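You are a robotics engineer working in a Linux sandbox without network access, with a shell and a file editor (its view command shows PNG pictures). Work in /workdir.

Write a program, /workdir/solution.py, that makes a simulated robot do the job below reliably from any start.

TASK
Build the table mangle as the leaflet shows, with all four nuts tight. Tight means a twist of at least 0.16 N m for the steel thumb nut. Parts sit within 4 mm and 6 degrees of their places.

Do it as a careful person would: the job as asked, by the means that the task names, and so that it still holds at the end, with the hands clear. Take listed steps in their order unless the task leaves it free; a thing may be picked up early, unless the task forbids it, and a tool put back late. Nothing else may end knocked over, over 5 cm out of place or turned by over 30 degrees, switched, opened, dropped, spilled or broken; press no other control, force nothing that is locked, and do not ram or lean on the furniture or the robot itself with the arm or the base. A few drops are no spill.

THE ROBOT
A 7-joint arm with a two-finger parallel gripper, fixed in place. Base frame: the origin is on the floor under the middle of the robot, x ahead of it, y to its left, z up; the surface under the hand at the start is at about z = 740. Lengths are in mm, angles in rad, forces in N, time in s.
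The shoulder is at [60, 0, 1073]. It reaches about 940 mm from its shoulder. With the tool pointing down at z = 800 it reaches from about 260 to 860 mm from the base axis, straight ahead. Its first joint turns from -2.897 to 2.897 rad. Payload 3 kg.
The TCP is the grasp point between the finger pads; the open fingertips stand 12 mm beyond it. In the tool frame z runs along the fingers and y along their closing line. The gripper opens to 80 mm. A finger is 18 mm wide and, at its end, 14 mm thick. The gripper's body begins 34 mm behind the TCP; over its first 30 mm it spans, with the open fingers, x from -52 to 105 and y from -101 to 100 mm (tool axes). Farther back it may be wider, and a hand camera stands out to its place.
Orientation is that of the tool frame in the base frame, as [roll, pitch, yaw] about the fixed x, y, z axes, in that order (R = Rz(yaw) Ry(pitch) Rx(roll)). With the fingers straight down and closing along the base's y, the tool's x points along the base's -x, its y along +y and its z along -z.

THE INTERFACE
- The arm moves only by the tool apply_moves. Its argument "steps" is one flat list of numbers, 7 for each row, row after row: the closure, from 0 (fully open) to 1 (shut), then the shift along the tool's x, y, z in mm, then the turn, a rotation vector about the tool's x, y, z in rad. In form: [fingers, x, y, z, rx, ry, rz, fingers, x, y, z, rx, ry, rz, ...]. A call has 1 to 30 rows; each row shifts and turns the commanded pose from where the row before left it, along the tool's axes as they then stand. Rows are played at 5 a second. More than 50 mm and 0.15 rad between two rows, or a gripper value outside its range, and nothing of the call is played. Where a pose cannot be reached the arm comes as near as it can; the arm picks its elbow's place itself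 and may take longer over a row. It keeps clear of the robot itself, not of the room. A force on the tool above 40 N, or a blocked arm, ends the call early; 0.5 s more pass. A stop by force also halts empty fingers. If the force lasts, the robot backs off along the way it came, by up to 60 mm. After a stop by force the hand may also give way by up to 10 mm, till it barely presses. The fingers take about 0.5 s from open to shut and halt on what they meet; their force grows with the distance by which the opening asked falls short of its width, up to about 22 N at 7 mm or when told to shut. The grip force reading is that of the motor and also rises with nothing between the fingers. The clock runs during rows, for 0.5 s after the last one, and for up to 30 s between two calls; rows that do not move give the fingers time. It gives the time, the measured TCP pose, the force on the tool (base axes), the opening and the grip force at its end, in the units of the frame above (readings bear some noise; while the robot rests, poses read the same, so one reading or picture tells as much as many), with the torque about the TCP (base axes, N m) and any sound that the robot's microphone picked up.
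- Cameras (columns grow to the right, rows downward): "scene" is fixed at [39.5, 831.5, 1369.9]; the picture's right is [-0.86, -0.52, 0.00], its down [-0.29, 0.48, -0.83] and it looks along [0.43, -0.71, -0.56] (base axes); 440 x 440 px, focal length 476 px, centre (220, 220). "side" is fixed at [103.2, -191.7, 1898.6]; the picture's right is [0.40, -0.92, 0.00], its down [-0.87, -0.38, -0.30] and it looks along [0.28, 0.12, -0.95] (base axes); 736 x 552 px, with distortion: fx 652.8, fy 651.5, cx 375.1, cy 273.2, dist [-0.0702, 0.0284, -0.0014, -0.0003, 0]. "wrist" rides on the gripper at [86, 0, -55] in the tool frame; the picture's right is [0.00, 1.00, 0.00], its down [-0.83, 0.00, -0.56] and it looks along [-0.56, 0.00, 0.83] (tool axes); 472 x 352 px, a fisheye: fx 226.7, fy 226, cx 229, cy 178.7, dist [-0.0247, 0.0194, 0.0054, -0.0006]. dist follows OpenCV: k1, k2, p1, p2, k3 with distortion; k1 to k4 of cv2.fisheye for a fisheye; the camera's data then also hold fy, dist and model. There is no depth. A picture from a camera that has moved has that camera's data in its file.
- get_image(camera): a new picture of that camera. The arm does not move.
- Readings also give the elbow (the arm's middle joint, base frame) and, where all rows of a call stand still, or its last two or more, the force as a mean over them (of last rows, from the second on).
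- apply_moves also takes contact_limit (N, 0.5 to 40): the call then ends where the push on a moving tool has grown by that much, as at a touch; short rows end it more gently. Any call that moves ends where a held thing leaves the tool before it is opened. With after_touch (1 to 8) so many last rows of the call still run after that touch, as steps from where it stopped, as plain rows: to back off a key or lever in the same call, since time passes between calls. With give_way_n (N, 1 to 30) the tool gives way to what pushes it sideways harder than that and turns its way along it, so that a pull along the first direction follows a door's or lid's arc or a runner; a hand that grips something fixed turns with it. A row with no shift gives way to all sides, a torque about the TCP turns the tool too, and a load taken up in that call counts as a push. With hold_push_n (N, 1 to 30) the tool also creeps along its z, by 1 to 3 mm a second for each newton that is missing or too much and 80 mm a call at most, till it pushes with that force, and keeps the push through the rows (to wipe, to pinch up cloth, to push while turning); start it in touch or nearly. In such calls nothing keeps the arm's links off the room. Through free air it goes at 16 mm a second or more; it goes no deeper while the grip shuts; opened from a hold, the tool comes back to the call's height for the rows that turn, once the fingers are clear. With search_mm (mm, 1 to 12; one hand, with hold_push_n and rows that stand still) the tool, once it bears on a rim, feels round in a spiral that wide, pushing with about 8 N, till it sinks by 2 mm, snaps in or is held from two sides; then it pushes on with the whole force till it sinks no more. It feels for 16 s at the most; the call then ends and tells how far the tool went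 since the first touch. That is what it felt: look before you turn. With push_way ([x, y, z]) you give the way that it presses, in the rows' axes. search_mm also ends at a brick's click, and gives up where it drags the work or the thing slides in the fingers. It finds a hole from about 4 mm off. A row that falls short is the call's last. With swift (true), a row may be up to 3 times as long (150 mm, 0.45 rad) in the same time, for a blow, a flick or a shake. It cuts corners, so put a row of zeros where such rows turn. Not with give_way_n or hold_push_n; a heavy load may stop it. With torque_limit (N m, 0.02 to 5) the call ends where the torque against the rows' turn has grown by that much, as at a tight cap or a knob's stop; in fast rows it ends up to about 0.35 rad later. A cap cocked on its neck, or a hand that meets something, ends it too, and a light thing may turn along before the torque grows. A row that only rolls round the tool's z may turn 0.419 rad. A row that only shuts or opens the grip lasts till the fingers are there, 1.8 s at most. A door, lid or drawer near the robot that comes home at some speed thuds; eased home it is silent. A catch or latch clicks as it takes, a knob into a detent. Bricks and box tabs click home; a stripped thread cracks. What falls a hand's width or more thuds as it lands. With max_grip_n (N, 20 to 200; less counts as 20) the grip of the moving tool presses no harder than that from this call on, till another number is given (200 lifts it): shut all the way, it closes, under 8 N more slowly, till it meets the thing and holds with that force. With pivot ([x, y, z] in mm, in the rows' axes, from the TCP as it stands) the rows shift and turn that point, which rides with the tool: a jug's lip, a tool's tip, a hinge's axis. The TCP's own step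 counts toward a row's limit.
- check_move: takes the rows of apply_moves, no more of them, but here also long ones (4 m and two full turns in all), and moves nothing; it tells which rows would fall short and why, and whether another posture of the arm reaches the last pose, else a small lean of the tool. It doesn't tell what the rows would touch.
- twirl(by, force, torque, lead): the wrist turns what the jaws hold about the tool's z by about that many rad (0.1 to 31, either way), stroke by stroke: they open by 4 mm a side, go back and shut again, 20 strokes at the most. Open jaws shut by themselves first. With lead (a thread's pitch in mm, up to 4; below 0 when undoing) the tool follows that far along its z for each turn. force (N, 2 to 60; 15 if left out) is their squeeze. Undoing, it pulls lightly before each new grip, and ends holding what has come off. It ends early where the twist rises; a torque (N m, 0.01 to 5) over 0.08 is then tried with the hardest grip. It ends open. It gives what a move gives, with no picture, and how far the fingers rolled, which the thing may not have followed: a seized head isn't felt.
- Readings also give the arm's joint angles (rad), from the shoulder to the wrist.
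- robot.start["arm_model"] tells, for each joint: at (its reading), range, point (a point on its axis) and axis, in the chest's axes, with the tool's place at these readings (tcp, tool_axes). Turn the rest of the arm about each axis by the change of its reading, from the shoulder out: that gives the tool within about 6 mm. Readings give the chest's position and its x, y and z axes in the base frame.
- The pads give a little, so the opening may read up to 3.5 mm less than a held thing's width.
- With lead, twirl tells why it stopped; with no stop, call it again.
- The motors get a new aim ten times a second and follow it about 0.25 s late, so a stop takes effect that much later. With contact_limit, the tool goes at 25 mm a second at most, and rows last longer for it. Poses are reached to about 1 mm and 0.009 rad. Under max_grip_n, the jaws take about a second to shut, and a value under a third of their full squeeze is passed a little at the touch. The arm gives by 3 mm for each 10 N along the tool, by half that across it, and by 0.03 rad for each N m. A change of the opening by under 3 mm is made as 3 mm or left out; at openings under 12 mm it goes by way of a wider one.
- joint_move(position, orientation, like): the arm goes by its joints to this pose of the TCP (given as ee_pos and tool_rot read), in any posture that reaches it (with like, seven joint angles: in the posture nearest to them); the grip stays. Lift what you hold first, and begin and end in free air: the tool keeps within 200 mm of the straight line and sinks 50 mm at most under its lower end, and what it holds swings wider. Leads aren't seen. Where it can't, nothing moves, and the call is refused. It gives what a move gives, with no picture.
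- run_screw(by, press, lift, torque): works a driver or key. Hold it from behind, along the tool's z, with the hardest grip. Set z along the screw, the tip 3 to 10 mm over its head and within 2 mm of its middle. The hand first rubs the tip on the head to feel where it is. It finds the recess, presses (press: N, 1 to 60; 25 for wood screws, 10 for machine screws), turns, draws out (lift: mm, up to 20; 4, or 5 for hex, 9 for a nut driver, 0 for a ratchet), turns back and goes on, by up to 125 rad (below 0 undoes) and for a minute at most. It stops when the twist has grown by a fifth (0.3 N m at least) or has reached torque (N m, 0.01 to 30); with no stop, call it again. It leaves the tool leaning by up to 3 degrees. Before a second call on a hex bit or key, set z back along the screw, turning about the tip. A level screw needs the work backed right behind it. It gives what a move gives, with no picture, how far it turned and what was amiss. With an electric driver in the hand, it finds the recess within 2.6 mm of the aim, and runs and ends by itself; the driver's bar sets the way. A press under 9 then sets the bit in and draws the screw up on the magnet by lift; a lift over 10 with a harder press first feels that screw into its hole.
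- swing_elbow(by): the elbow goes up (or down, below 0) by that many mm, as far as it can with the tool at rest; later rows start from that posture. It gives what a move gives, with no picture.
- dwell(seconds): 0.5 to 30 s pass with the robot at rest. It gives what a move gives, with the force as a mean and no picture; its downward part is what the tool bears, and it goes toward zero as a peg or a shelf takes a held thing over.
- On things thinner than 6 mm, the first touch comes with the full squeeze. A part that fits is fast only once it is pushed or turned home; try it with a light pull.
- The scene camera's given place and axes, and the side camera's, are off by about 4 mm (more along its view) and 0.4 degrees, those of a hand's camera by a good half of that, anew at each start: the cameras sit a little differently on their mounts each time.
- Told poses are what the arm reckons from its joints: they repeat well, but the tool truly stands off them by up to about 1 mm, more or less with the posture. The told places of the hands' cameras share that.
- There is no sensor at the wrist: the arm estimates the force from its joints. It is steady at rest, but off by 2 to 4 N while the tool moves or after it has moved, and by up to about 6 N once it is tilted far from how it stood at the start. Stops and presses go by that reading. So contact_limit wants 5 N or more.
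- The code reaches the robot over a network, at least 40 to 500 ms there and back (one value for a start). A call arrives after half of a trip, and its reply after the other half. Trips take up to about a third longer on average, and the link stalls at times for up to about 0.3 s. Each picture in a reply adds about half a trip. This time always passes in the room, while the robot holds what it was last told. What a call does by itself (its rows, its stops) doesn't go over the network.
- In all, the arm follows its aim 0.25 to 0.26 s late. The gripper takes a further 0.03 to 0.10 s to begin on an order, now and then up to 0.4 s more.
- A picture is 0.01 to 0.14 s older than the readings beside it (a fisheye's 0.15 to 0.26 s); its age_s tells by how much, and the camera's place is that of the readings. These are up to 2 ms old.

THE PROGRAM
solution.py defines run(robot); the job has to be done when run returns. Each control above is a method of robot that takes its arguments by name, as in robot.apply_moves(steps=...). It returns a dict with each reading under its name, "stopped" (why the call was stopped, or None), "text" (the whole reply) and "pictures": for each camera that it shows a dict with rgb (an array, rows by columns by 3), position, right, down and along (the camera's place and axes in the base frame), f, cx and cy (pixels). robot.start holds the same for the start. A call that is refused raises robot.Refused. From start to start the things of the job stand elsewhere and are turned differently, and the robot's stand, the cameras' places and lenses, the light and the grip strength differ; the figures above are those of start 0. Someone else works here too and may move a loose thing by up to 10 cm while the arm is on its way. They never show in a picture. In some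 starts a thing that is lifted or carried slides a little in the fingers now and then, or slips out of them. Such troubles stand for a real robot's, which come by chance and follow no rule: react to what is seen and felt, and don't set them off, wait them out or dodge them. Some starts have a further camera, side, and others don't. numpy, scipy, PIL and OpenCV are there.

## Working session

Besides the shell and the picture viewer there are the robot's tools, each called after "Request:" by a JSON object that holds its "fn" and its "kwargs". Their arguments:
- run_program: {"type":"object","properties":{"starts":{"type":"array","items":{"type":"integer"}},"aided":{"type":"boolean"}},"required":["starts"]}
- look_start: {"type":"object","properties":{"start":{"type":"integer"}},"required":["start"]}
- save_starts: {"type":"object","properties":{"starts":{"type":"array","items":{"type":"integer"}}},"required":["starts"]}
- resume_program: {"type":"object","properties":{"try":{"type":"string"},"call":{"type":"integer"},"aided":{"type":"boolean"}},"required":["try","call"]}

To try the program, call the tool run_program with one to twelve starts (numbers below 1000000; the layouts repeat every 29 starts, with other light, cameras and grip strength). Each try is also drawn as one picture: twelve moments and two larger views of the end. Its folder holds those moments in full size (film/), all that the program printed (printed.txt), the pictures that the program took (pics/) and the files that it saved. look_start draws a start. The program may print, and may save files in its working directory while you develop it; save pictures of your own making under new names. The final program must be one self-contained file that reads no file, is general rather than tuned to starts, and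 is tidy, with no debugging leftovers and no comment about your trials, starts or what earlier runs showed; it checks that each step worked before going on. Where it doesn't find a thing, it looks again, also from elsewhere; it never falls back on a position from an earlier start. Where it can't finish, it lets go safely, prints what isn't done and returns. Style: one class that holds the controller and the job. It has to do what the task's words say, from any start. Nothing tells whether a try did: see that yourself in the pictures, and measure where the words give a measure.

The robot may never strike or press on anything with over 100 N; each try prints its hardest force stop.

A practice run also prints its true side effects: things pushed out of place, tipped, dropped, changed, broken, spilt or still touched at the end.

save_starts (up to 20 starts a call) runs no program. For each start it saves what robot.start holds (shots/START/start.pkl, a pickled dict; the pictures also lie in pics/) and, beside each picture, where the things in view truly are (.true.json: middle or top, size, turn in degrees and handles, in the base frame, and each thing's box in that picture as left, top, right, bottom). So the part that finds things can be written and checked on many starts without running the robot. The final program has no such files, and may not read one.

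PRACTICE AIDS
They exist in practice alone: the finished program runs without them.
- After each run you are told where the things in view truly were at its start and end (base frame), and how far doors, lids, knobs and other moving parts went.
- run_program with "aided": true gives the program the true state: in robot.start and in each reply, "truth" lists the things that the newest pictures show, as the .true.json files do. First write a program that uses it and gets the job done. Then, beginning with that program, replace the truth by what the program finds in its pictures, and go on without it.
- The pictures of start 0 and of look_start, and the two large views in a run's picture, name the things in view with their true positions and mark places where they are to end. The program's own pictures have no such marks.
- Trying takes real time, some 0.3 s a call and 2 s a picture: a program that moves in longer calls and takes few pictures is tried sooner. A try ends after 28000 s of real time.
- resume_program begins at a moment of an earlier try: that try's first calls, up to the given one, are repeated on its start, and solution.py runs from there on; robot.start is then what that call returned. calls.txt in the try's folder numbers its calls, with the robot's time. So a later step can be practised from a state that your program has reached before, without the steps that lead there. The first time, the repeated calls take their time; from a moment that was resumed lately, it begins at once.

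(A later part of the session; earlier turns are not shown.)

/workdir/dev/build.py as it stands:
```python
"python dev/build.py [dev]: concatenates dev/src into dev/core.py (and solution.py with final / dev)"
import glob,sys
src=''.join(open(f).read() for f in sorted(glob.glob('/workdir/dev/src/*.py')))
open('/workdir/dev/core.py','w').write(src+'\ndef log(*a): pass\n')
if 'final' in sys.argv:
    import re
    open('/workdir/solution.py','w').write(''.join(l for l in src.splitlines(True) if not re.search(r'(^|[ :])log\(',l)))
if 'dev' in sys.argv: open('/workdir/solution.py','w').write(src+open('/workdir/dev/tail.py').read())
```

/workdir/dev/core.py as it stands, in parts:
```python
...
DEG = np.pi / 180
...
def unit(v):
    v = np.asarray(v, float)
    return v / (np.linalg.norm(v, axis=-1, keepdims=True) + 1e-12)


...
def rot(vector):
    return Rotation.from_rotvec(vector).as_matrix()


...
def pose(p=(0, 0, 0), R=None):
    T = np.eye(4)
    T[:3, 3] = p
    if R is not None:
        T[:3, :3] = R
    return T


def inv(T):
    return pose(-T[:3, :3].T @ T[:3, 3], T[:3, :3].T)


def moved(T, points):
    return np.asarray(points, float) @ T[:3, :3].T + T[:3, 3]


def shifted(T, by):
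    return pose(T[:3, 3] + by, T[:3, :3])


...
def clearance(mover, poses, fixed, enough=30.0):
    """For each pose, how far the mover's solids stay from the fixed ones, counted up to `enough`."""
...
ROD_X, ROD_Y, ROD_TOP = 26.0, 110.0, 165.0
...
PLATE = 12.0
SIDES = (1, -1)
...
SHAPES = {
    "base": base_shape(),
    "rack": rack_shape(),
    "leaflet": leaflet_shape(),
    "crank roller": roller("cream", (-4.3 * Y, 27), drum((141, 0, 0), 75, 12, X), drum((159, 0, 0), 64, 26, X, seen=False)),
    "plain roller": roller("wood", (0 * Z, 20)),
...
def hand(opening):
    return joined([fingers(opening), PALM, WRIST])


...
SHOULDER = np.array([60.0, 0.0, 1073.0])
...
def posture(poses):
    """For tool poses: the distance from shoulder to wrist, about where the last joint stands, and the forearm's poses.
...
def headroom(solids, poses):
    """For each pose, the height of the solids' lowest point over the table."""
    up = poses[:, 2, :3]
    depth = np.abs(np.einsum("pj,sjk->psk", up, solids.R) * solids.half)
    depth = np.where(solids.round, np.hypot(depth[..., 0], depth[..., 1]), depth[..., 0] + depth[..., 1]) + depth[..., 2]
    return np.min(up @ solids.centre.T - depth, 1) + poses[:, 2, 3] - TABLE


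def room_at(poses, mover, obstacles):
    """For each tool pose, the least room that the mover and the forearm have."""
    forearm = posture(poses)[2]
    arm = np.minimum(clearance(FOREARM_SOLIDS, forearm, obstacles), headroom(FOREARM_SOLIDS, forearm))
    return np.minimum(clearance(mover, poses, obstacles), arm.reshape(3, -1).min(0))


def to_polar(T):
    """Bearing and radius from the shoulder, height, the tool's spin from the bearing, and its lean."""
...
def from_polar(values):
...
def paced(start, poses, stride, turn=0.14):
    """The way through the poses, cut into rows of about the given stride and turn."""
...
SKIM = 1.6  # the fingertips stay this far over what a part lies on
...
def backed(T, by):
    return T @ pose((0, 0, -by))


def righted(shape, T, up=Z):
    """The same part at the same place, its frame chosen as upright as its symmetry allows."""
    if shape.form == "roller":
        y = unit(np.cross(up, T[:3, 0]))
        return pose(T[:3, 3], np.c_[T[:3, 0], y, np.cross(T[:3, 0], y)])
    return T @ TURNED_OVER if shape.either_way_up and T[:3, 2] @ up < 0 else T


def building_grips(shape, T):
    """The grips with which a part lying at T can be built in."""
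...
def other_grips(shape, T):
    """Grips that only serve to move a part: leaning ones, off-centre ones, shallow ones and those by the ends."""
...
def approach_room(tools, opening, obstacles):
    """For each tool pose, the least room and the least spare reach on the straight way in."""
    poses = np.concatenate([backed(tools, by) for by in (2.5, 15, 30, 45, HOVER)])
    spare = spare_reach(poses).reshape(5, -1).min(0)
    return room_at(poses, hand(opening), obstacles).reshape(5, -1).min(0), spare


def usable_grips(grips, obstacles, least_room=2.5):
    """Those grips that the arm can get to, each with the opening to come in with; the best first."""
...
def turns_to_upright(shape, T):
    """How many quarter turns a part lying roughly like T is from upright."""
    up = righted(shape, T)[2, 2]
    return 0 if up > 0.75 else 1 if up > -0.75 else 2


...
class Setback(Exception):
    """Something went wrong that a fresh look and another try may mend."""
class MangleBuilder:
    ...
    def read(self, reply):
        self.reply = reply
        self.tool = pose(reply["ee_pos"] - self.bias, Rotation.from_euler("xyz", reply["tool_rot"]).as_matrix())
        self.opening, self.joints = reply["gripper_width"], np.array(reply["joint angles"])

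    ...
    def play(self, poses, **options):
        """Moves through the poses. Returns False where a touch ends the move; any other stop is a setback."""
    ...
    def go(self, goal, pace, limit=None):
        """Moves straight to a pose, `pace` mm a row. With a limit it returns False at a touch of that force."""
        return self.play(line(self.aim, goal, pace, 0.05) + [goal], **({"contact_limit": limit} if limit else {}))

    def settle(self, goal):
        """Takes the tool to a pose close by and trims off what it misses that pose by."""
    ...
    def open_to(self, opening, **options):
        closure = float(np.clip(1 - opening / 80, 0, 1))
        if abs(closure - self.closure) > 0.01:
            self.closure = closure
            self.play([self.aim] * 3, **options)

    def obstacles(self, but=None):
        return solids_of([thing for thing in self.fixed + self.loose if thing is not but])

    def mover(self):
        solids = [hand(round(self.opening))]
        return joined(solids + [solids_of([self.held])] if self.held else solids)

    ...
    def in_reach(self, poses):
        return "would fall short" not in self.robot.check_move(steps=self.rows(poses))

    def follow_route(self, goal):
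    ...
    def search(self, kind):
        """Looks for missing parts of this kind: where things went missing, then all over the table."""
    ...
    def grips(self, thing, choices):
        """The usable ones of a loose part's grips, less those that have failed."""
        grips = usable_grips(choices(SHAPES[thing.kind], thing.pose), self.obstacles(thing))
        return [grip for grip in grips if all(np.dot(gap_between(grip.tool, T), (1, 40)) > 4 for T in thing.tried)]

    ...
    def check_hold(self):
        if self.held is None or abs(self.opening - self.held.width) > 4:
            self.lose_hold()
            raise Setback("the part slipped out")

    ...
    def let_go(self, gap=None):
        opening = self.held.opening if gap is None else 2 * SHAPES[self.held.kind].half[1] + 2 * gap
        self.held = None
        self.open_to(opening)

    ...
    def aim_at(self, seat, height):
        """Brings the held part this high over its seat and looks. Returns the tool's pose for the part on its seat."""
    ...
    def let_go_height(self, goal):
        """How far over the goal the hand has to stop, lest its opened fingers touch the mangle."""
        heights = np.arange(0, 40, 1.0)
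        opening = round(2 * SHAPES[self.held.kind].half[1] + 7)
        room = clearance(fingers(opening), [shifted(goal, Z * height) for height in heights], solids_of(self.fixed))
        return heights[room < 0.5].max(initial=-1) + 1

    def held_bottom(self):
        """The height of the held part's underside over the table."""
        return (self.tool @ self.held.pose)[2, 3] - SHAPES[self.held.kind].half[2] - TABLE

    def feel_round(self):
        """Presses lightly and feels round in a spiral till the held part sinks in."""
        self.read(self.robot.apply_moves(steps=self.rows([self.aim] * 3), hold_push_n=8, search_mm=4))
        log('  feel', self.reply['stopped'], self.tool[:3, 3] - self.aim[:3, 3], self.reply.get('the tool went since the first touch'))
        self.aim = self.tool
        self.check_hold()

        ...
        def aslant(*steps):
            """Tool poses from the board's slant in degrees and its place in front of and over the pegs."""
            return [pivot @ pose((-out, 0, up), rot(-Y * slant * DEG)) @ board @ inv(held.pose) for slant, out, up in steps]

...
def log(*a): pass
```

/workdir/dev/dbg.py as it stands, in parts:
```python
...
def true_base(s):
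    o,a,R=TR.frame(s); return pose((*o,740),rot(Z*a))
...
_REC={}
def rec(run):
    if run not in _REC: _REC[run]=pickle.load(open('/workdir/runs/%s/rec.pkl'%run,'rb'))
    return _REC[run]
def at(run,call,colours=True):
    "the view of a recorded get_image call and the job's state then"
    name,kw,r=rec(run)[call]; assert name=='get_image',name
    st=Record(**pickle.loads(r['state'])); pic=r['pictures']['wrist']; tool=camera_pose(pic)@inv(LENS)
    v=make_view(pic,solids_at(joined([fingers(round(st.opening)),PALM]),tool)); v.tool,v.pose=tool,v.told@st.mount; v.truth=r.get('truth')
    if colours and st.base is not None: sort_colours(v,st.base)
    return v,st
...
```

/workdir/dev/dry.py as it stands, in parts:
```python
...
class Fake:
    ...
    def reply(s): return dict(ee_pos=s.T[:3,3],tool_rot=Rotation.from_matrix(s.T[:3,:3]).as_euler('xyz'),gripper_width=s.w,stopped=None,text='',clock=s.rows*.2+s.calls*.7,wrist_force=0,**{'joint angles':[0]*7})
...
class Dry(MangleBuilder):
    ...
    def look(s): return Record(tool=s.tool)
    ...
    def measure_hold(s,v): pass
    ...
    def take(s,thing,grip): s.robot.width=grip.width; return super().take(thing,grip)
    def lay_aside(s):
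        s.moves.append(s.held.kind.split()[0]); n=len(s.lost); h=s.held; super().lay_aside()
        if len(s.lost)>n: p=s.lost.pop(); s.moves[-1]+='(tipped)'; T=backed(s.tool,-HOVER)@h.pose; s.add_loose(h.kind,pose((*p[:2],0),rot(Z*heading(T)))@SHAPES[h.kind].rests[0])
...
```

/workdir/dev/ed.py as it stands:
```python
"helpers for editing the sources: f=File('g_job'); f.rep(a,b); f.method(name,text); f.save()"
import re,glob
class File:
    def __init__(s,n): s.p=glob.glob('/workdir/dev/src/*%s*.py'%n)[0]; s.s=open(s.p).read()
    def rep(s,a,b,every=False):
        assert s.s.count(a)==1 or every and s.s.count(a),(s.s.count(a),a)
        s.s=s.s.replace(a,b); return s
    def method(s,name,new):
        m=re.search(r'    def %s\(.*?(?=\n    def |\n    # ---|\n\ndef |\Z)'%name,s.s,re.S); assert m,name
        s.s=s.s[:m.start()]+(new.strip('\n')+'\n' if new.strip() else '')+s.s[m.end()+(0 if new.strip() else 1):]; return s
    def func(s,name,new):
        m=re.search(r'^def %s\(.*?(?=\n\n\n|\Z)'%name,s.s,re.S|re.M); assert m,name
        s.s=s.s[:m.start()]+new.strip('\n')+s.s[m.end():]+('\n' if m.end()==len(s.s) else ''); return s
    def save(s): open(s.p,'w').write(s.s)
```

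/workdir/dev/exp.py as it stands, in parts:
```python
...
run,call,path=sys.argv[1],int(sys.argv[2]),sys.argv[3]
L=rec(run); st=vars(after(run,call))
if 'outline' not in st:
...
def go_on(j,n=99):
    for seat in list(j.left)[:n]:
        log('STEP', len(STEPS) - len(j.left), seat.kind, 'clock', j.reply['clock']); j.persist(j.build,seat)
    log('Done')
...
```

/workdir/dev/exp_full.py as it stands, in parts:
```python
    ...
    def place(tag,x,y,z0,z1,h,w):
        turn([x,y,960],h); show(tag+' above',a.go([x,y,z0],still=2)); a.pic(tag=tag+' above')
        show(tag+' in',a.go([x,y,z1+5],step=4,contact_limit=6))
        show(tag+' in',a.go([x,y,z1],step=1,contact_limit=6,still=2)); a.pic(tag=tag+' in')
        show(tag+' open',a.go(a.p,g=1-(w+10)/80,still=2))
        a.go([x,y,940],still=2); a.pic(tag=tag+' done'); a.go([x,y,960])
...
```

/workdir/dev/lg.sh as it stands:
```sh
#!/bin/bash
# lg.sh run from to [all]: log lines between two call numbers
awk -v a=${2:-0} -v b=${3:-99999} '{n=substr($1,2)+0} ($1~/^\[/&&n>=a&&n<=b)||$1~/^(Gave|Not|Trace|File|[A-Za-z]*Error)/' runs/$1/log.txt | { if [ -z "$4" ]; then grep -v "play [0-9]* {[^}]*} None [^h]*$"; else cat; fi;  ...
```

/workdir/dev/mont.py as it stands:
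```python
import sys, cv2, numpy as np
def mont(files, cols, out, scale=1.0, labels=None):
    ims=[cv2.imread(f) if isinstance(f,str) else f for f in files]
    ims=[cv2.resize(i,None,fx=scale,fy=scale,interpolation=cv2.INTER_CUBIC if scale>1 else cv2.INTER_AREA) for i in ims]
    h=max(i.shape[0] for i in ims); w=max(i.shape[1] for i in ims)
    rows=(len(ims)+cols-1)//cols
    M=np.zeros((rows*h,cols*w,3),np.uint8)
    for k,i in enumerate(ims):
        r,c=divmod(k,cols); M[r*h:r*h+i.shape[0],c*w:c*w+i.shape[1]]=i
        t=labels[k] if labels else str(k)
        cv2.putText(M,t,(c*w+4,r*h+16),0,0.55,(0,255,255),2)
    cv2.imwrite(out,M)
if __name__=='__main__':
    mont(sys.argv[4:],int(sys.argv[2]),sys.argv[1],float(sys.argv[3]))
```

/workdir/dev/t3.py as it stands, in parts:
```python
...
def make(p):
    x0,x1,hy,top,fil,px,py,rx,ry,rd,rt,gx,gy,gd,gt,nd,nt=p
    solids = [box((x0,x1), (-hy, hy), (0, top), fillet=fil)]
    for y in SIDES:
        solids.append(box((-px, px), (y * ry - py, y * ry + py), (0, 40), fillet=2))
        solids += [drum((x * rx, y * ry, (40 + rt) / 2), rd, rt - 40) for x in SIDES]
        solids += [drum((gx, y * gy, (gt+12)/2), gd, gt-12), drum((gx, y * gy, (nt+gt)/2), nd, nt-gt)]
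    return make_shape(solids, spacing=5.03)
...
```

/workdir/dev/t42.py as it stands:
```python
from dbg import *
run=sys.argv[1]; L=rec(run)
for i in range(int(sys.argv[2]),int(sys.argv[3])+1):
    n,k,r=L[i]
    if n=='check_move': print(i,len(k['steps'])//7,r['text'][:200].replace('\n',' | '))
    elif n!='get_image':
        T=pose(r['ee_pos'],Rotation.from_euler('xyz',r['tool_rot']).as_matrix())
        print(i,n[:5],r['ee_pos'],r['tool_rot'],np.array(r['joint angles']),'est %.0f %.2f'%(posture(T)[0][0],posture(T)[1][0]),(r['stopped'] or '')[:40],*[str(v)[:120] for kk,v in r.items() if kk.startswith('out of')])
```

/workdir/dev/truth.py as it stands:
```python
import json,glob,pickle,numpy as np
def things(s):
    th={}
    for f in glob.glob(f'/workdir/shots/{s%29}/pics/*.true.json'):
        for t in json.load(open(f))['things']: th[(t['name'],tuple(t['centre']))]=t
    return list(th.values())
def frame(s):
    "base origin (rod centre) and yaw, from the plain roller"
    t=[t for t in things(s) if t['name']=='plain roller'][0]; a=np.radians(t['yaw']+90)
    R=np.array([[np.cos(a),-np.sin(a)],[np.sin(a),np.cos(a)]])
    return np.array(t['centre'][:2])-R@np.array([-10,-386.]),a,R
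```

View /workdir/view/a.png

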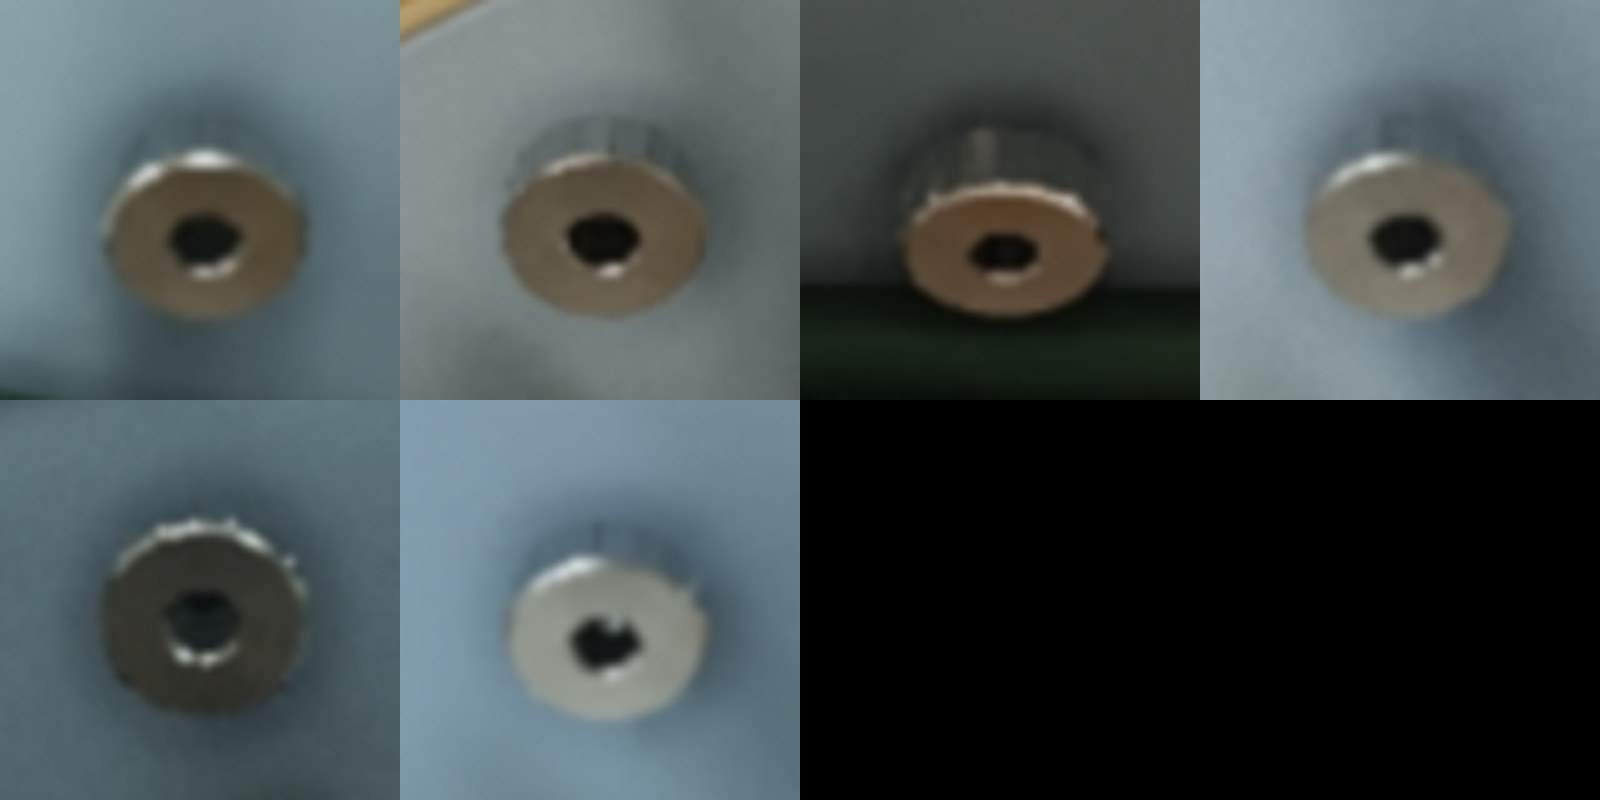

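```bash
cd /workdir; cp -r dev/src dev/bak/src024; cat > /tmp/e1.py <<'E'
import sys; sys.path.insert(0,'/workdir/dev')
from ed import File
f=File('f_grips')
f.func('ways_to_lay','''
def ways_to_lay(shape, in_hand):
    """Poses, above the origin, in which the hand can lay down a part that it holds; the best first.

    Each comes with the pose in which the part comes to rest, and with its cost. A part that cannot be turned far
    enough is let go aslant, to tip the rest of the way."""
    way, options = in_hand[1, :3], []
    if shape.form == "roller":
        in_hand = righted(shape, in_hand, -Z)
        ups = [Z]
    elif shape.form == "collar" and abs(way[2]) < 0.3:
        ups = [sign * axis for axis in (Z, unit(np.cross(Z, way))) for sign in SIDES]
    else:
        ups = [sign * axis for axis in np.eye(3) for sign in SIDES if abs(axis @ way) < 0.3]
    for up, short in itertools.product(ups, (0, 9, -9, 18, -18)):
        y = unit(in_hand[1, :3] - (in_hand[1, :3] @ up) * up)
        level = np.array([np.cross(y, up), y, up])
        T = on_table(shape, rot(Y * short * DEG) @ level)
        tool = T @ inv(in_hand)
        lean = np.arccos(np.clip(-tool[2, 2], -1, 1)) / DEG
        if lean < 62 and (short == 0 or lean > 20):
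            fall = max(0, SKIM - 0.5 - headroom(hand(40), tool[None])[0])
            turns = turns_to_upright(shape, T)
            options += [Record(pose=shifted(T, Z * fall), rest=on_table(shape, level), turns=turns,
                               cost=100 * turns + abs(short) / 3 + fall + lean / 10)] * int(fall < 7)
    return sorted(options, key=lambda option: option.cost)


def onward_grips(shape, T):
    """The grips that bring a part lying at T a step nearer to being built in."""
    turns = turns_to_upright(shape, T)
    if not turns:
        return building_grips(shape, T)
    return [grip for grip in other_grips(shape, T) if any(lay.turns < turns for lay in ways_to_lay(shape, inv(grip.tool) @ T))]
''')
f.rep('''def ways_to_lay(''','''def on_table(shape, R):
    """The pose over the origin in which a part with this orientation touches the table."""
    T = pose(R=R)
    return shifted(T, -Z * headroom(shape.solids, T[None])[0])


def ways_to_lay(''')
f.func('free_places','''
def free_places(shape, lay, in_hand, opening, spots, outline, obstacles, later):
    """Poses at the spots, within an outline, where the hand can lay a part down and take it up again among `later` solids."""
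    spins = np.array([pose(R=rot(Z * turn)) for turn in np.arange(0, 360, 30) * DEG])
    overhang = (shape.hull @ np.swapaxes((spins @ lay.pose)[:, :2, :3], 1, 2) @ outline[:, :2].T).max(1) + outline[:, 2]
    onward = onward_grips(shape, lay.rest)
    margin = 22 if np.allclose(lay.pose[:3, :3], lay.rest[:3, :3]) else 30
    for spot in spots if onward else ():
        moves = pose((*spot, 0)) @ spins[(overhang + outline[:, :2] @ spot < 0).all(1)]
        moves = moves[clearance(shape.solids, moves @ lay.pose, obstacles) >= margin]
        if len(moves):
            tools = moves @ lay.pose @ inv(in_hand)
            room, spare = approach_room(tools, opening, obstacles)
            for i in np.argsort(np.abs(posture(tools)[1] + 0.4)):
                if room[i] > 8 and spare[i] > 15 and usable_grips(
                        [Record(**{**vars(grip), "tool": moves[i] @ grip.tool}) for grip in onward], later, 8):
                    yield moves[i] @ lay.pose
''')
f.save()
f=File('b_models')
f.rep('[(0 * Z, 9)], 5 * Z, False)','[(0 * Z, 9)], 9.5 * Z, False)').save()
f=File('g_job')
f.method('move_aside','''
    def move_aside(self, thing):
        """Turns a loose part nearer upright, or else moves it to a better place. Returns False if no grip serves."""
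        shape = SHAPES[thing.kind]
        options = [(grip, ways_to_lay(shape, inv(grip.tool) @ thing.pose)) for grip in self.grips(thing, other_grips)]
        options = sorted([(grip, lays[0]) for grip, lays in options if lays], key=lambda pair: pair[0].cost + pair[1].cost)
        for turns in range(turns_to_upright(shape, thing.pose) + 1):
            placeless = 0
            for grip in [grip for grip, lay in options if lay.turns == turns][:80]:
                places = self.places(thing.kind, inv(grip.tool) @ thing.pose, grip.opening, thing.pose[:3, 3], turns, thing)
                if next(places, None) is None:
                    placeless += 1
                elif self.take(thing, grip):
                    self.lay_aside()
                    return True
                if placeless > 4:
                    break
        return False
''')
f.method('unwind','''
    def unwind(self):
        """The arm's posture creeps from move to move. High over the table, this sets it back in one plane."""
        bearing = to_polar(self.aim)[0]
        home = from_polar((bearing, 470, 1060, np.pi, 0, 0))[0]
        if np.abs(self.joints[[2, 4]]).max() < 0.25 or not (self.follow_route(home) or self.edge_upward()):
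            return False
        self.read(self.robot.joint_move(position=(home[:3, 3] + self.bias).tolist(), like=[float(bearing), -0.2, 0, 2.35, 0, 1.0, 0],
                                        orientation=Rotation.from_matrix(home[:3, :3]).as_euler("xyz").tolist()))
        log('unwound', self.joints, self.tool[:3, 3] - home[:3, 3], self.reply['stopped'])
        self.aim = self.tool
        return True

    def edge_upward(self):
        """With the wrist at the end of its range, rises by whatever steps the arm can make. Returns whether it got high."""
        while self.aim[2, 3] < 1050:
            outward = unit((self.aim[:3, 3] - SHOULDER) * (1, 1, 0))
            goals = [pose(self.aim[:3, 3] + 25 * Z + out * outward, rot(np.cross(outward, Z) * lean * DEG) @ self.aim[:3, :3])
                     for lean in (0, 4, 8, -4, 14) for out in (0, -12, 12)]
            room = room_at(np.array([self.aim] + goals), self.mover(), self.obstacles())
            goal = next((T for T, left in zip(goals, room[1:]) if left >= min(room[0], 12) and self.in_reach([T])), None)
            log('edge', room[0], goal is not None, self.joints)
            if goal is None:
                return False
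            self.go(goal, 10)
        return True
''')
f.rep('''            self.go(poses[np.argmax(np.minimum(room, 16))], 10)''','''            self.go(poses[np.argmax(np.minimum(room, 16))], 7)''')
f.rep('''        self.open_to(0, max_grip_n=20 if thing.kind == "red buffer" else 200)
''','''        with suppress(Setback):  # the opening tells whether the grip holds
            self.open_to(0, max_grip_n=20 if thing.kind == "red buffer" else 200)
''')
f.method('lay_in','''
    def lower_between_rods(self, seat):
        entry = ROD_TOP + 18 - seat.pose[2, 3] + SHAPES[seat.kind].half[2]
        goal = self.aim_at(seat, entry)
        self.settle(shifted(goal, Z * entry))
        if not self.go(shifted(goal, Z * 33), 3, 12):
            raise Setback(f"the {seat.kind} met something above its seat")

    def lay_pan(self, seat):
        """Presses the pan down between its guides, and lets go once no corner of it rides on one."""
        self.lower_between_rods(seat)
        shift = np.zeros(3)
        for _ in range(5):
            goal = shifted(self.aim_at(seat, 33), shift)
            self.settle(shifted(goal, Z * 30))
            self.go(shifted(goal, Z * (self.let_go_height(goal) - 1)), 1.5, 10)
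            if self.held_bottom() > PLATE + 5:
                self.feel_round()
                self.go(shifted(self.aim, -2 * Z), 1, 10)
            self.measure_hold(self.look())
            T = self.tool @ self.held.pose
            log('  laid pan', self.tool[:3, 3] - goal[:3, 3], self.held_bottom() - PLATE, T[2, :2] / DEG)
            if self.held_bottom() + np.abs(T[2, :2]) @ SHAPES[seat.kind].half[:2] < PLATE + 4:
                return self.let_go(3.5)
            shift -= T[:3, 0] * np.clip(50 * T[2, 0], -1.7, 1.7)  # away from the end that is higher
            self.go(shifted(goal, Z * 33), 4)
        raise Setback("the drip pan does not sink into its seat")

    def lay_roller(self, seat):
        """Lowers a roller's axle into the notches of its bearings."""
        self.lower_between_rods(seat)
        for attempt in range(3):
            goal = self.aim_at(seat, 33)
            height = self.let_go_height(goal)
            low_enough = goal[2, 3] + height + 7
            self.settle(shifted(goal, Z * 30))
            self.go(shifted(goal, Z * height), 1.5, 10)
            log('  laid at', height, self.tool[:3, 3] - goal[:3, 3])
            if attempt and self.tool[2, 3] > low_enough:
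                self.feel_round()
            if self.tool[2, 3] < low_enough:
                self.check_hold()
                return self.let_go(3.5)
            self.go(shifted(goal, Z * 33), 4)
        raise Setback(f"the {seat.kind} does not sink into its notches")
''')
f.rep('"pan": self.lay_in, "roller": self.lay_in','"pan": self.lay_pan, "roller": self.lay_roller')
f.rep('''        self.play(paced(self.aim, [backed(self.aim, 16)] + aslant((0, 22, 28), (0, 22, 60)), 4, 0.05))
''','''        self.go(backed(self.aim, 16), 4)
        way = paced(self.aim, aslant((0, 22, 28), (0, 22, 60)), 4, 0.05)
        if self.in_reach(way[:30]):
            self.play(way)
''')
f.save()
E
python /tmp/e1.py; cat > dev/x_go.py <<'E'
def experiment(j): go_on(j,2)
E
python dev/exp.py 024_start336 142 dev/x_go.py; (timeout 500 python dev/dry.py 0 6 10 11 13 20 22 24 > dev/dry_a.txt 2>&1 &)
```

```text
(no output)
```

Request:
{"fn": "resume_program", "kwargs": {"try": "024_start336", "call": 142, "aided": true}}

```text
start 336: the program ran to its end; ended at 515 s after 161 calls; force stops 0; side effects: none; picture: runs/026_start336/film.png
truly, at the start (base frame, mm): black bearing middle [350.0, 302.0, 752.0], turned -79.0 degrees; black bearing middle [645.0, 214.0, 752.0], turned -82.0 degrees; cream bearing middle [661.0, 71.0, 760.0], turned -160.0 degrees; cream bearing middle [512.0, 273.0, 760.0], turned 103.0 degrees; pressure pad middle [564.0, 389.0, 747.0], turned 20.0 degrees; pressure pad middle [641.0, 332.0, 747.0], turned -41.0 degrees; brass bridge middle [446.0, 513.0, 745.0], turned -178.0 degrees; brass bridge middle [476.0, 333.0, 745.0], turned 109.0 degrees; red buffer middle [463.0, 408.0, 749.0], turned 22.0 degrees; red buffer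 middle [354.0, 388.0, 749.0], turned -174.0 degrees; red buffer middle [317.0, 240.0, 749.0], turned -140.0 degrees; red buffer middle [318.0, 80.0, 749.0], turned 105.0 degrees; crank roller middle [556.0, -226.0, 784.0], turned -90.0 degrees; plain roller middle [534.0, -336.0, 784.0], turned -90.0 degrees; drip pan middle [402.0, 151.0, 749.0], turned 100.0 degrees; feed board middle [380.0, -46.0, 747.0], turned -99.0 degrees
truly, at the end (base frame, mm): black bearing middle [545.0, -60.0, 792.0], turned -90.0 degrees; black bearing middle [544.0, 159.0, 792.0], turned 89.0 degrees; cream bearing middle [661.0, 71.0, 760.0], turned -160.0 degrees; cream bearing middle [512.0, 273.0, 760.0], turned 103.0 degrees; pressure pad middle [564.0, 389.0, 747.0], turned 20.0 degrees; pressure pad middle [641.0, 332.0, 747.0], turned -41.0 degrees; brass bridge middle [446.0, 513.0, 745.0], turned -178.0 degrees; brass bridge middle [476.0, 333.0, 745.0], turned 109.0 degrees; red buffer middle [463.0, 408.0, 749.0], turned 22.0 degrees; red buffer middle [355.0, 388.0, 749.0], turned -174.0 degrees; red buffer middle [317.0, 240.0, 749.0], turned -140.0 degrees; red buffer middle [318.0, 80.0, 749.0], turned 105.0 degrees; crank roller middle [556.0, -226.0, 784.0], turned -90.0 degrees; plain roller middle [534.0, -336.0, 784.0], turned -90.0 degrees; drip pan middle [544.0, 50.0, 761.0], turned -90.0 degrees; feed board middle [380.0, -46.0, 747.0], turned -99.0 degrees
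calls | 161 | real 228 cpu 39 | [161] Done
```

```bash
cd /workdir; dev/lg.sh 026_start336 | grep -v "slid"; cat dev/dry_a.txt
```

```text
[2] STEP 1 black bearing clock 239.6
[26] found black bearing 1.00 False [421.5 262.8 751.8] [0. 1. 0.]
[26] TAKE black bearing [-123.3 213.4 12.5] w 24.0 31 lean 0 cost 6.3
[31] hover 1.00 0.73 [0.2 -1. -0.2]
[38] LAY black bearing [-150. 240. 12.7] [0. 1. 0.]
[46] unwound [0.8 -0.2 -0. 2.3 0. 1. 0. ] [-0.3 0.3 -0. ] None
[52] found black bearing 1.16 False [396.9 289.7 751.9] [0. -1. -0.]
[52] TAKE black bearing [-148.1 240.2 12.6] w 76.0 80 lean 27 cost 11.6
[56] hover 0.95 0.86 [-0.4 -0.6 -0.4]
[62] SETBACK the grip missed the black bearing
[63] TAKE black bearing [-148.5 239.6 12.2] w 76.0 80 lean 46 cost 14.4
[67] gone black bearing [-1.] [1.]
[67] found black bearing 1.10 False [361.8 338. 752. ] [0. 1. 0.]
[67] hover -0.39 0.04 [-0.1 0.2 0. ]
[67] SETBACK the black bearing is not where it was
[68] TAKE black bearing [-183.5 288.3 12.7] w 76.0 80 lean 46 cost 8.7
[72] hover 0.97 0.74 [-0.2 0.5 -0.1]
[81] LAY black bearing [-190. 260. 15.9] [0. 0.3 1. ]
[91] unwound [0.8 -0.2 0. 2.3 0. 1. 0. ] [-0.3 0.1 -0.3] None
[94] found black bearing 1.31 False [352.3 309. 751.7] [0. -0. 1.]
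[94] TAKE black bearing [-192.9 259.3 12.4] w 24.0 38 lean 0 cost 0.6
[99] hover 1.22 0.88 [-0.1 -0.3 -0.1]
[108] hold 0.89 n84 [0.6 0.1 -0.1] [-0. -0.4 0. ]
[108] base 0.73 n203 [0.6 -0.1 0.1]
[111] let go at 23.732810917307802
[119] seat 0.76 first 0.76 rest 0.35 n103 [0.7 0.4 0.6] 0.6 deg match 0.7
[119] STEP 2 drip pan clock 437.0
[119] TAKE drip pan [-142.7 100.7 9.7] w 60.0 74 lean 0 cost 4.3
[124] hover 1.01 0.71 [0.1 -1.1 0. ]
[133] hold 0.61 n120 [0.3 0. -0.2] [0. -0.4 -0.1]
[133] base 0.76 n11 [0. 0.1 0. ]
[138] hold 0.69 n117 [0. -0. -0.2] [-0. -0.2 -0. ]
[138] base 0.81 n52 [-0.2 -0.9 -0.1]
[142] play 22 L10 row 20: TOUCH [544. 44.2 773.5] [0.7 -0.5 5.7] 59.7 [-1.3, 2.1, 1.1]
[143] hold 0.73 n117 [0.1 0.1 0.2] [-0. 0.6 -0.1]
[143] laid pan [0.6 -0.8 5.2] 4.19876617920545 [1.1 -0. ]
[145] hold 0.70 n117 [0.1 -0. -0.3] [-0. -0.2 0. ]
[145] base 0.81 n53 [-0.2 -1.1 -0.1]
[147] play 22 L10 row 20: TOUCH [543.9 44.6 773.8] [0.5 -0.9 6.1] 59.7 [1.2, 1.0, -0.7]
[148] hold 0.75 n117 [0.3 0.1 0.1] [-0. 0.6 -0.1]
[148] laid pan [0.7 -0.6 5.2] 4.234960019435221 [1. 0.]
[150] hold 0.71 n117 [-0. 0. -0.2] [0. -0.1 -0. ]
[150] base 0.79 n53 [-0.1 -1.1 -0. ]
[155] hold 0.76 n117 [0. 0. 0.1] [-0. -0.3 -0. ]
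[155] laid pan [0.2 0.3 1.9] 1.0626015320435727 [-1. 0.]
[161] seat 0.74 first 0.74 rest 0.71 n77 [0.7 0.2 -0.2] 0.2 deg match 0.2
[161] Done
0 left 0 ['feed', 'black', 'drip', 'thumb', 'thumb'] rows 3026 calls 390 39s
6 left 0 ['black', 'cream', 'brass', 'thumb', 'thumb'] rows 3023 calls 386 61s
10 left 0 ['red', 'thumb', 'pressure', 'red', 'red', 'thumb'] rows 3040 calls 401 38s
11 left 0 ['black', 'drip', 'thumb'] rows 2948 calls 367 31s
13 left 0 ['brass', 'red', 'thumb'] rows 2908 calls 366 53s
    SETBACK the thumb nut cannot be taken up
    SETBACK no thumb nut was found
    SETBACK no thumb nut was found
    SETBACK no thumb nut was found
    SETBACK no thumb nut was found
    SETBACK no thumb nut was found
    SETBACK no thumb nut was found
    SETBACK no thumb nut was found
    SETBACK no thumb nut was found
    SETBACK no thumb nut was found
Gave up: no thumb nut was found.
Not built in: thumb nut, feed board
20 left 2 ['cream', 'pressure', 'red'] rows 2482 calls 321 39s
22 left 0 ['brass', 'black', 'pressure', 'brass'] rows 2994 calls 378 32s
24 left 0 ['drip', 'red', 'thumb'] rows 2902 calls 366 37s
```

```bash
cd /workdir; dev/lg.sh 026_start336 52 82 a; cat > dev/t51.py <<'E'
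from dbg import *
import re,dbg
for run in sorted(os.path.basename(p) for p in glob.glob('/workdir/runs/024_*')+glob.glob('/workdir/runs/022_*')):
    txt=open('/workdir/runs/%s/log.txt'%run).read()
    m=re.search(r'STEP 2 .*?STEP 3',txt,re.S)
    if not m: continue
    hs=re.findall(r'\[(\d+)\]\s+base \S+ (\S+) \[(.*?)\]',m.group(0))
    if len(hs)<2: continue
    c,n,corr=hs[1]; c=int(c); corr=np.array(corr.split(),float)
    v,st=at(run,c,False); B=true_base(int(run.split('start')[1])%29)
    t=[t for t in v.truth if t['name']=='drip pan'][0]
    # hold estimate after this look
    lines=re.findall(r'\[%d\]\s+(hold|slid) (\S+) \S+ \[(.*?)\]'%c,m.group(0)); best=lines[0]
    for l in lines[1:]:
        if float(l[1])>float(best[1])+.05: best=l
    est=moved(v.tool,st.held.pose[:3,3]+np.array(best[2].split(),float))
    R=v.tool[:3,:3]
    rel_true=(t['centre']-B[:3,3])@R; rel_est=(est-st.base[:3,3])@R
    print(run,n,'err without refit',(rel_est-rel_true).round(1),'with',(rel_est-corr@R-rel_true).round(1),'base err',((st.base-B)[:3,3]@R).round(1),'x dir %.0f'%(R[:,0]@B[:3,1]))
    dbg._REC.clear()
E
python dev/t51.py
```

```text
[52] found black bearing 1.16 False [396.9 289.7 751.9] [0. -1. -0.]
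[52] TAKE black bearing [-148.1 240.2 12.6] w 76.0 80 lean 27 cost 11.6
[54] play 18 {} None [410.8 312.9 825. ] [0.2 -0.4 -0.4] 80.0 [0.8, -0.8, -0.5]
[56] hover 0.95 0.86 [-0.4 -0.6 -0.4]
[57] play 4 {} None [405.2 303.7 806.3] [0. -0.3 0.8] 80.0 [-0.1, 0.0, -0.3]
[58] play 2 {} None [405.2 303.7 805.4] [0. -0.3 -0.1] 80.0 [-0.9, -0.6, -0.7]
[59] play 10 L12 None [397.7 290.4 775.7] [0. -0.6 -0.4] 80.0 [0.5, -0.1, -0.1]
[60] play 5 L10 None [396.6 288.9 771.2] [0.1 -0.1 -0.5] 80.0 [1.0, -0.2, 0.7]
[61] play 3 {'max_grip_n': 200} None [396.4 288.8 771.3] [-0.1 -0.2 -0.4] 0.0 [1.0, -0.2, 0.5]
[62] play 3 {} None [396.4 288.8 771.3] [-0.1 -0.2 -0.4] 80.0 [0.9, -0.2, 0.5]
[62] SETBACK the grip missed the black bearing
[63] play 5 {} None [396.3 288.4 796.1] [-0.2 -0.6 -0.6] 80.0 [1.3, 0.0, -2.0]
[63] TAKE black bearing [-148.5 239.6 12.2] w 76.0 80 lean 46 cost 14.4
[65] play 27 {} None [417.8 326.8 812.7] [-0.4 0.4 -0.6] 80.0 [1.8, -1.4, -1.2]
[67] gone black bearing [-1.] [1.]
[67] found black bearing 1.10 False [361.8 338. 752. ] [0. 1. 0.]
[67] hover -0.39 0.04 [-0.1 0.2 0. ]
[67] SETBACK the black bearing is not where it was
[68] play 3 {} None [418.3 325.7 822.7] [0.3 -0.1 -0.2] 80.0 [2.5, 0.5, -1.3]
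[68] TAKE black bearing [-183.5 288.3 12.7] w 76.0 80 lean 46 cost 8.7
[70] play 4 {} None [383.9 375.4 798.2] [0.1 0.2 -0.1] 80.0 [0.7, 0.8, -1.5]
[72] hover 0.97 0.74 [-0.2 0.5 -0.1]
[73] play 4 {} None [375.7 361.2 782.5] [-0. -0.7 -0.5] 80.0 [0.1, 0.6, -2.5]
[74] play 2 {} None [376. 361.4 782.6] [0.3 -0.5 -0.4] 80.0 [0.0, 1.4, -1.2]
[75] play 2 {} None [375.7 362.5 782.9] [-0. 0.6 -0.1] 80.0 [-0.1, 0.2, -2.0]
[76] play 10 L12 None [363.4 342. 759.9] [-0.1 0.4 -0.2] 80.0 [1.6, 0.3, -1.2]
[77] play 5 L10 None [361.2 339.6 756.9] [-0.4 1.1 0.3] 80.0 [0.6, -1.2, -0.8]
[78] play 3 {'max_grip_n': 200} None [362.1 338.7 757. ] [0.5 0.2 0.4] 75.7 [1.2, 0.0, 0.2]
[79] play 5 {} None [372.9 357.6 777.8] [0.1 0.6 0.4] 75.7 [1.0, 2.2, -0.8]
[81] play 12 {} None [352.8 306.5 782.5] [0. 0.9 0.4] 75.7 [-0.5, 2.5, -0.2]
[81] LAY black bearing [-190. 260. 15.9] [0. 0.3 1. ]
[82] play 3 {} None [352.7 305.9 769.6] [-0.1 0.3 0.5] 75.7 [-3.7, 1.3, 2.5]
022_start300 n38 err without refit [-16.6  -0.    0.3] with [-16.6  -0.3   0.1] base err [-0.1 -0.6 -0.4] x dir 1
022_start301 n53 err without refit [ 0.8 -0.  -1.1] with [ 0.3 -0.3 -1.1] base err [-1.   1.3  0.1] x dir -1
022_start303 n51 err without refit [ 0.   0.7 -0.2] with [-0.2  0.7 -0.3] base err [-0.3  0.4  0.2] x dir -1
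022_start306 n53 err without refit [-0.5 -0.6 -0.8] with [-0.6 -0.8 -0.8] base err [-0.3  0.8  1.5] x dir -1
022_start308 n53 err without refit [-0.1  0.1 -2.3] with [-0.2 -0.4 -2.3] base err [1.5 0.8 0.3] x dir -1
022_start309 n54 err without refit [-0.5 -0.2 -1.6] with [-0.9 -0.2 -1.7] base err [-1.2  1.4 -0.2] x dir -1
022_start310 n52 err without refit [-0.2  0.3 -0.6] with [-0.5  0.2 -0.6] base err [ 0.7 -0.7 -0.2] x dir -1
022_start311 n52 err without refit [ 0.2 -0.3 -1.5] with [-0.  -0.3 -1.5] base err [ 1.1 -0.5 -0. ] x dir -1
022_start312 n53 err without refit [-0.5  0.1 -1.3] with [-0.9 -0.  -1.3] base err [-0.8 -0.4 -0. ] x dir -1
022_start315 n53 err without refit [-0.5  0.9 -0.4] with [-0.7  0.8 -0.5] base err [-0.5  1.7  0.2] x dir -1
022_start318 n54 err without refit [-0.2  0.2 -1.2] with [-0.6 -0.1 -1.2] base err [-0.6 -1.3 -0.3] x dir -1
024_start320 n50 err without refit [ 0.1  0.1 -1.1] with [-0.4 -0.2 -1.1] base err [0.9 0.9 0.2] x dir -1
024_start321 n53 err without refit [ 0.4  0.9 -0.7] with [-0.1  0.5 -0.7] base err [-1.  -1.2  0.2] x dir -1
024_start323 n51 err without refit [-0.1  0.1 -0.3] with [-0.4  0.1 -0.3] base err [0.9 0.4 0.1] x dir -1
024_start324 n57 err without refit [-0.5  0.6 -1.9] with [-0.8  0.4 -1.9] base err [-0.2 -0.6  0.1] x dir -1
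024_start326 n55 err without refit [-0.  -0.5 -0.3] with [-0.3 -0.4 -0.4] base err [-0.4 -0.8 -0.3] x dir -1
024_start327 n55 err without refit [ 0.1  0.2 -0.7] with [-0.6  0.1 -0.8] base err [-0.2 -0.2  0. ] x dir -1
024_start328 n55 err without refit [-1.3  0.3 -1.3] with [-1.7  0.  -1.4] base err [-0.5  1.  -0.3] x dir -1
024_start331 n54 err without refit [-0.3  0.8 -1. ] with [-0.3  0.7 -1. ] base err [1.  0.8 0.4] x dir -1
024_start333 n53 err without refit [-0.9 -0.2 -1.1] with [-1.2 -0.2 -1.1] base err [-0.7  1.   0.3] x dir -1
024_start342 n57 err without refit [ 0.3  0.4 -1.7] with [-0.   0.2 -1.7] base err [-1.6  0.3  0.4] x dir -1
024_start345 n53 err without refit [ 0.6 -0.3 -0.9] with [-0.1 -0.3 -0.9] base err [-1.6 -0.7  0.1] x dir -1
```

```bash
cd /workdir; python - <<'E'
import sys; sys.path.insert(0,'/workdir/dev')
from dbg import *
L=rec('026_start336')
for i in (52,56,67,72):
    print(i,[(t['centre'],t['yaw'],t.get('tilt')) for t in L[i][2]['truth'] if t['name']=='black bearing'])
print(L[61][2]['text'])
E
ls runs/026_start336/film; sed -n 58,64p runs/026_start336/calls.txt
```

```text
52 [([397.0, 291.0, 752.0], 62.0, 90), ([544.0, 159.0, 792.0], 89.0, 0)]
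56 [([397.0, 291.0, 752.0], 62.0, 90), ([544.0, 159.0, 792.0], 89.0, 0)]
67 [([361.0, 340.0, 752.0], 63.0, 90), ([544.0, 159.0, 792.0], 89.0, 0)]
72 [([361.0, 340.0, 752.0], 63.0, 90), ([544.0, 159.0, 792.0], 89.0, 0)]
clock: 342.2
ee_pos: [396.3, 289.7, 771.0]
tool_rot: [3.138, 0.476, 1.047]
wrist_force: [1.0, -0.2, 0.5]
mean force: [0.92, -0.24, 0.49]
wrist_torque: [0.05, 0.04, 0.08]
gripper_width: 0.0
grasp_force: 27.0
joint angles: [0.599, 0.504, 0.147, 2.217, -0.269, 0.904, -3.225]
elbow: [237.8, 136.1, 1310.0]
joints allow a turn about the tool's z of: [6.109, -0.873]
chest position: [0.1, -0.1, 1072.9]
chest axes: [[1.0, 0.0, 0.0], [0.0, 1.0, 0.0], [0.0, 0.0, 1.0]]
00_0s.png
01_25s.png
02_53s.png
03_91s.png
04_115s.png
05_137s.png
06_179s.png
07_219s.png
08_280s.png
09_353s.png
10_416s.png
11_515s.png
58 88.5 s check_move
59 88.6 s get_image
60 90.5 s apply_moves
61 93.3 s apply_moves
62 94.9 s apply_moves
63 96.3 s apply_moves
64 98.1 s apply_moves
```

```bash
cd /workdir; sed -i "s/^L=rec(run); st=vars(after(run,call))/L=rec(run); st=vars(after(run,call if len(sys.argv)<5 else int(sys.argv[4])-1))/" dev/exp.py; cat > dev/x_a.py <<'E'
def experiment(j):
    seat=j.left[0]; j.held=None; j.fixed.append(Record(kind=seat.kind, pose=j.base @ seat.pose)); j.unconfirmed=True
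    go_on(j)
E
python dev/exp.py 024_start331 652 dev/x_a.py 648
```

```text
(no output)
```

Request:
{"fn": "resume_program", "kwargs": {"try": "024_start331", "call": 652, "aided": true}}

```text
start 331: the program ran to its end; ended at 1790 s after 45 calls; force stops 0; side effects: none; picture: runs/027_start331/film.png
truly, at the start (base frame, mm): black bearing middle [525.0, 327.0, 752.0], turned -119.0 degrees; black bearing middle [598.0, 603.0, 752.0], turned -67.0 degrees; cream bearing middle [549.0, 522.0, 760.0], turned 82.0 degrees; cream bearing middle [349.0, 465.0, 760.0], turned -6.0 degrees; pressure pad middle [675.0, 293.0, 747.0], turned 168.0 degrees; pressure pad middle [668.0, 169.0, 747.0], turned -44.0 degrees; brass bridge middle [337.0, 357.0, 745.0], turned 171.0 degrees; brass bridge middle [690.0, 377.0, 745.0], turned -116.0 degrees; red buffer middle [340.0, 555.0, 749.0], turned -109.0 degrees; red buffer middle [513.0, 392.0, 749.0], turned 84.0 degrees; red buffer middle [484.0, 585.0, 749.0], turned 31.0 degrees; red buffer middle [675.0, 457.0, 749.0], turned 12.0 degrees; crank roller middle [556.0, -176.0, 784.0], turned -90.0 degrees; plain roller middle [534.0, -286.0, 784.0], turned -90.0 degrees; drip pan middle [363.0, 210.0, 749.0], turned 96.0 degrees; feed board middle [377.0, 57.0, 747.0], turned 180.0 degrees
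truly, at the end (base frame, mm): black bearing middle [544.0, 210.0, 792.0], turned -90.0 degrees; black bearing middle [544.0, -9.0, 792.0], turned -90.0 degrees; cream bearing middle [544.0, -10.0, 825.0], turned 90.0 degrees; cream bearing middle [544.0, 210.0, 825.0], turned -90.0 degrees; pressure pad middle [544.0, 210.0, 852.0], turned 91.0 degrees; pressure pad middle [544.0, -11.0, 852.0], turned -90.0 degrees; brass bridge middle [545.0, 210.0, 882.0], turned 90.0 degrees; brass bridge middle [544.0, -11.0, 882.0], turned -90.0 degrees; red buffer middle [570.0, -9.0, 868.0], turned 158.0 degrees; red buffer middle [570.0, 210.0, 868.0], turned 23.0 degrees; red buffer middle [518.0, -10.0, 868.0], turned -67.0 degrees; red buffer middle [518.0, 210.0, 868.0], turned -45.0 degrees; crank roller middle [544.0, 77.0, 798.0], turned 180.0 degrees; plain roller middle [544.0, 101.0, 838.0], turned 0.0 degrees; drip pan middle [544.0, 100.0, 761.0], turned 90.0 degrees; feed board middle [489.0, 99.0, 809.0], turned -90.0 degrees
calls | 45 | real 21 cpu 3 | [45] Done
```

```bash
cd /workdir; dev/lg.sh 027_start331 0 99 a; python dev/t42.py 027_start331 1 45 | grep -v "would fall" | cut -c1-150
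```

```text
[2] STEP 19 feed board clock 1760.0
[3] play 6 {} out of reach, approached as far as the arm can [466.2 97.8 860. ] [-0.9 0.6 -25.2] 52.4 [0.8, -1.0, -2.1]
[4] play 3 {} None [466.2 97.8 860. ] [0. 0. 0.] 80.0 [0.8, -1.0, -2.1]
[5] would fall short
[6] would fall short
[10] edge 2.175369302010335 True [0.6 0.4 -0.4 2.1 -2.9 -0.6 1.5]
[11] play 4 {} None [466.2 97.4 885.1] [0. -0.4 0.1] 80.0 [0.0, -0.4, -0.6]
[13] edge 22.706422934190492 True [0.7 0.3 -0.5 2.2 -2.9 -0.5 1.6]
[14] play 4 {} None [453.8 94.2 909. ] [-0.7 -0.8 -1. ] 80.0 [-0.7, 1.5, -2.0]
[18] edge 30.0 True [0.8 0.3 -0.6 2.2 -2.9 -0.6 1.5]
[19] play 4 {} None [454.5 94.3 935.5] [-0. -0.7 0.5] 80.0 [-0.6, -1.3, -2.3]
[23] edge 30.0 True [1.1 0.2 -0.9 2.3 -2.9 -0.6 1.5]
[24] play 4 {} None [454.2 94.2 960.1] [-0.3 -0.8 0.1] 80.0 [1.6, 0.6, 1.3]
[28] edge 30.0 True [1.5 0.1 -1.3 2.3 -2.9 -0.5 1.5]
[29] play 4 {} None [454.5 94.5 985.6] [-0. -0.5 0.6] 80.0 [-1.9, -0.8, 0.0]
[33] edge 30.0 True [2. 0.2 -1.9 2.3 -2.8 -0.5 1.5]
[34] play 4 {} None [453.8 94. 1010.2] [-0.7 -1. 0.2] 80.0 [-0.7, -0.5, -0.8]
[35] edge 30.0 True [2.2 0.3 -2.2 2.4 -2.6 -0.6 1.3]
[36] play 4 {} None [453.5 94.2 1033.2] [-1. -0.8 -1.8] 80.0 [-0.3, 0.6, -1.2]
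[40] edge 30.0 True [2.6 0.2 -2.5 2.3 -2.9 -0.6 1.5]
[41] play 4 {} None [454.3 94.7 1060.3] [-0.2 -0.3 0.3] 80.0 [-1.4, -0.5, -1.7]
[42] unwound [0.2 -0.2 0. 2.3 -0. 1. 0. ] [-0.2 0.3 -0.4] None
[44] play 5 {} None [433.1 98.2 975.2] [-0.1 -0.5 0.6] 80.0 [1.6, 1.1, 1.6]
[45] seat 0.86 first 0.86 rest 0.40 n207 [-0.3 -0.6 1.1] 0.7 deg match 0.8
[45] Done
1 dwell [467.5, 98.0, 855.0] [-3.066, -0.006, -1.569] [ 0.59  0.43 -0.42  2.12 -2.86 -0.56  1.54] est 317 -1.29 
3 apply [466.6, 98.6, 859.8] [-3.066, -0.006, -1.569] [ 0.59  0.42 -0.43  2.12 -2.86 -0.57  1.55] est 316 -1.28  row 2 (row 2: joint 5, 6 at its end (
4 apply [466.6, 98.6, 859.8] [-3.066, -0.006, -1.569] [ 0.59  0.42 -0.43  2.12 -2.86 -0.57  1.55] est 316 -1.28 
10 1 every row is in reach
11 apply [466.6, 98.2, 884.9] [-2.997, 0.014, -1.567] [ 0.65  0.33 -0.48  2.18 -2.88 -0.54  1.55] est 302 -1.29 
13 1 every row is in reach
14 apply [454.2, 95.0, 908.8] [-2.985, 0.016, -1.567] [ 0.81  0.26 -0.65  2.23 -2.88 -0.56  1.54] est 288 -1.29 
18 1 every row is in reach
19 apply [454.9, 95.1, 935.3] [-2.929, 0.024, -1.566] [ 1.07  0.2  -0.91  2.25 -2.88 -0.56  1.54] est 280 -1.28 
23 1 every row is in reach
24 apply [454.6, 95.0, 959.9] [-2.862, 0.045, -1.562] [ 1.49  0.14 -1.33  2.29 -2.88 -0.55  1.54] est 271 -1.29 
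28 1 every row is in reach
29 apply [454.9, 95.3, 985.4] [-2.793, 0.061, -1.559] [ 2.04  0.16 -1.91  2.32 -2.82 -0.54  1.48] est 263 -1.29 
33 1 every row is in reach
34 apply [454.2, 94.8, 1010.0] [-2.721, 0.073, -1.553] [ 2.23  0.28 -2.17  2.37 -2.62 -0.55  1.27] est 256 -1.28 
35 1 every row is in reach
36 apply [453.9, 95.0, 1033.0] [-2.709, 0.079, -1.553] [ 2.61  0.22 -2.48  2.32 -2.86 -0.57  1.52] est 262 -1.29 
40 1 every row is in reach
41 apply [454.7, 95.5, 1060.1] [-2.646, 0.096, -1.548] [ 2.77  0.28 -2.64  2.33 -2.85 -0.57  1.5 ] est 261 -1.29 
42 joint [517.1, 111.1, 1059.4] [-3.14, 0.003, -2.906] [ 0.24 -0.22  0.    2.35 -0.    1.01  0.  ] est 428 0.00 
43 5 every row is in reach
44 apply [433.5, 99.0, 975.0] [3.138, -0.002, -3.136] [ 0.22 -0.35  0.04  2.71  0.03  0.78  0.23] est 318 0.25 
```

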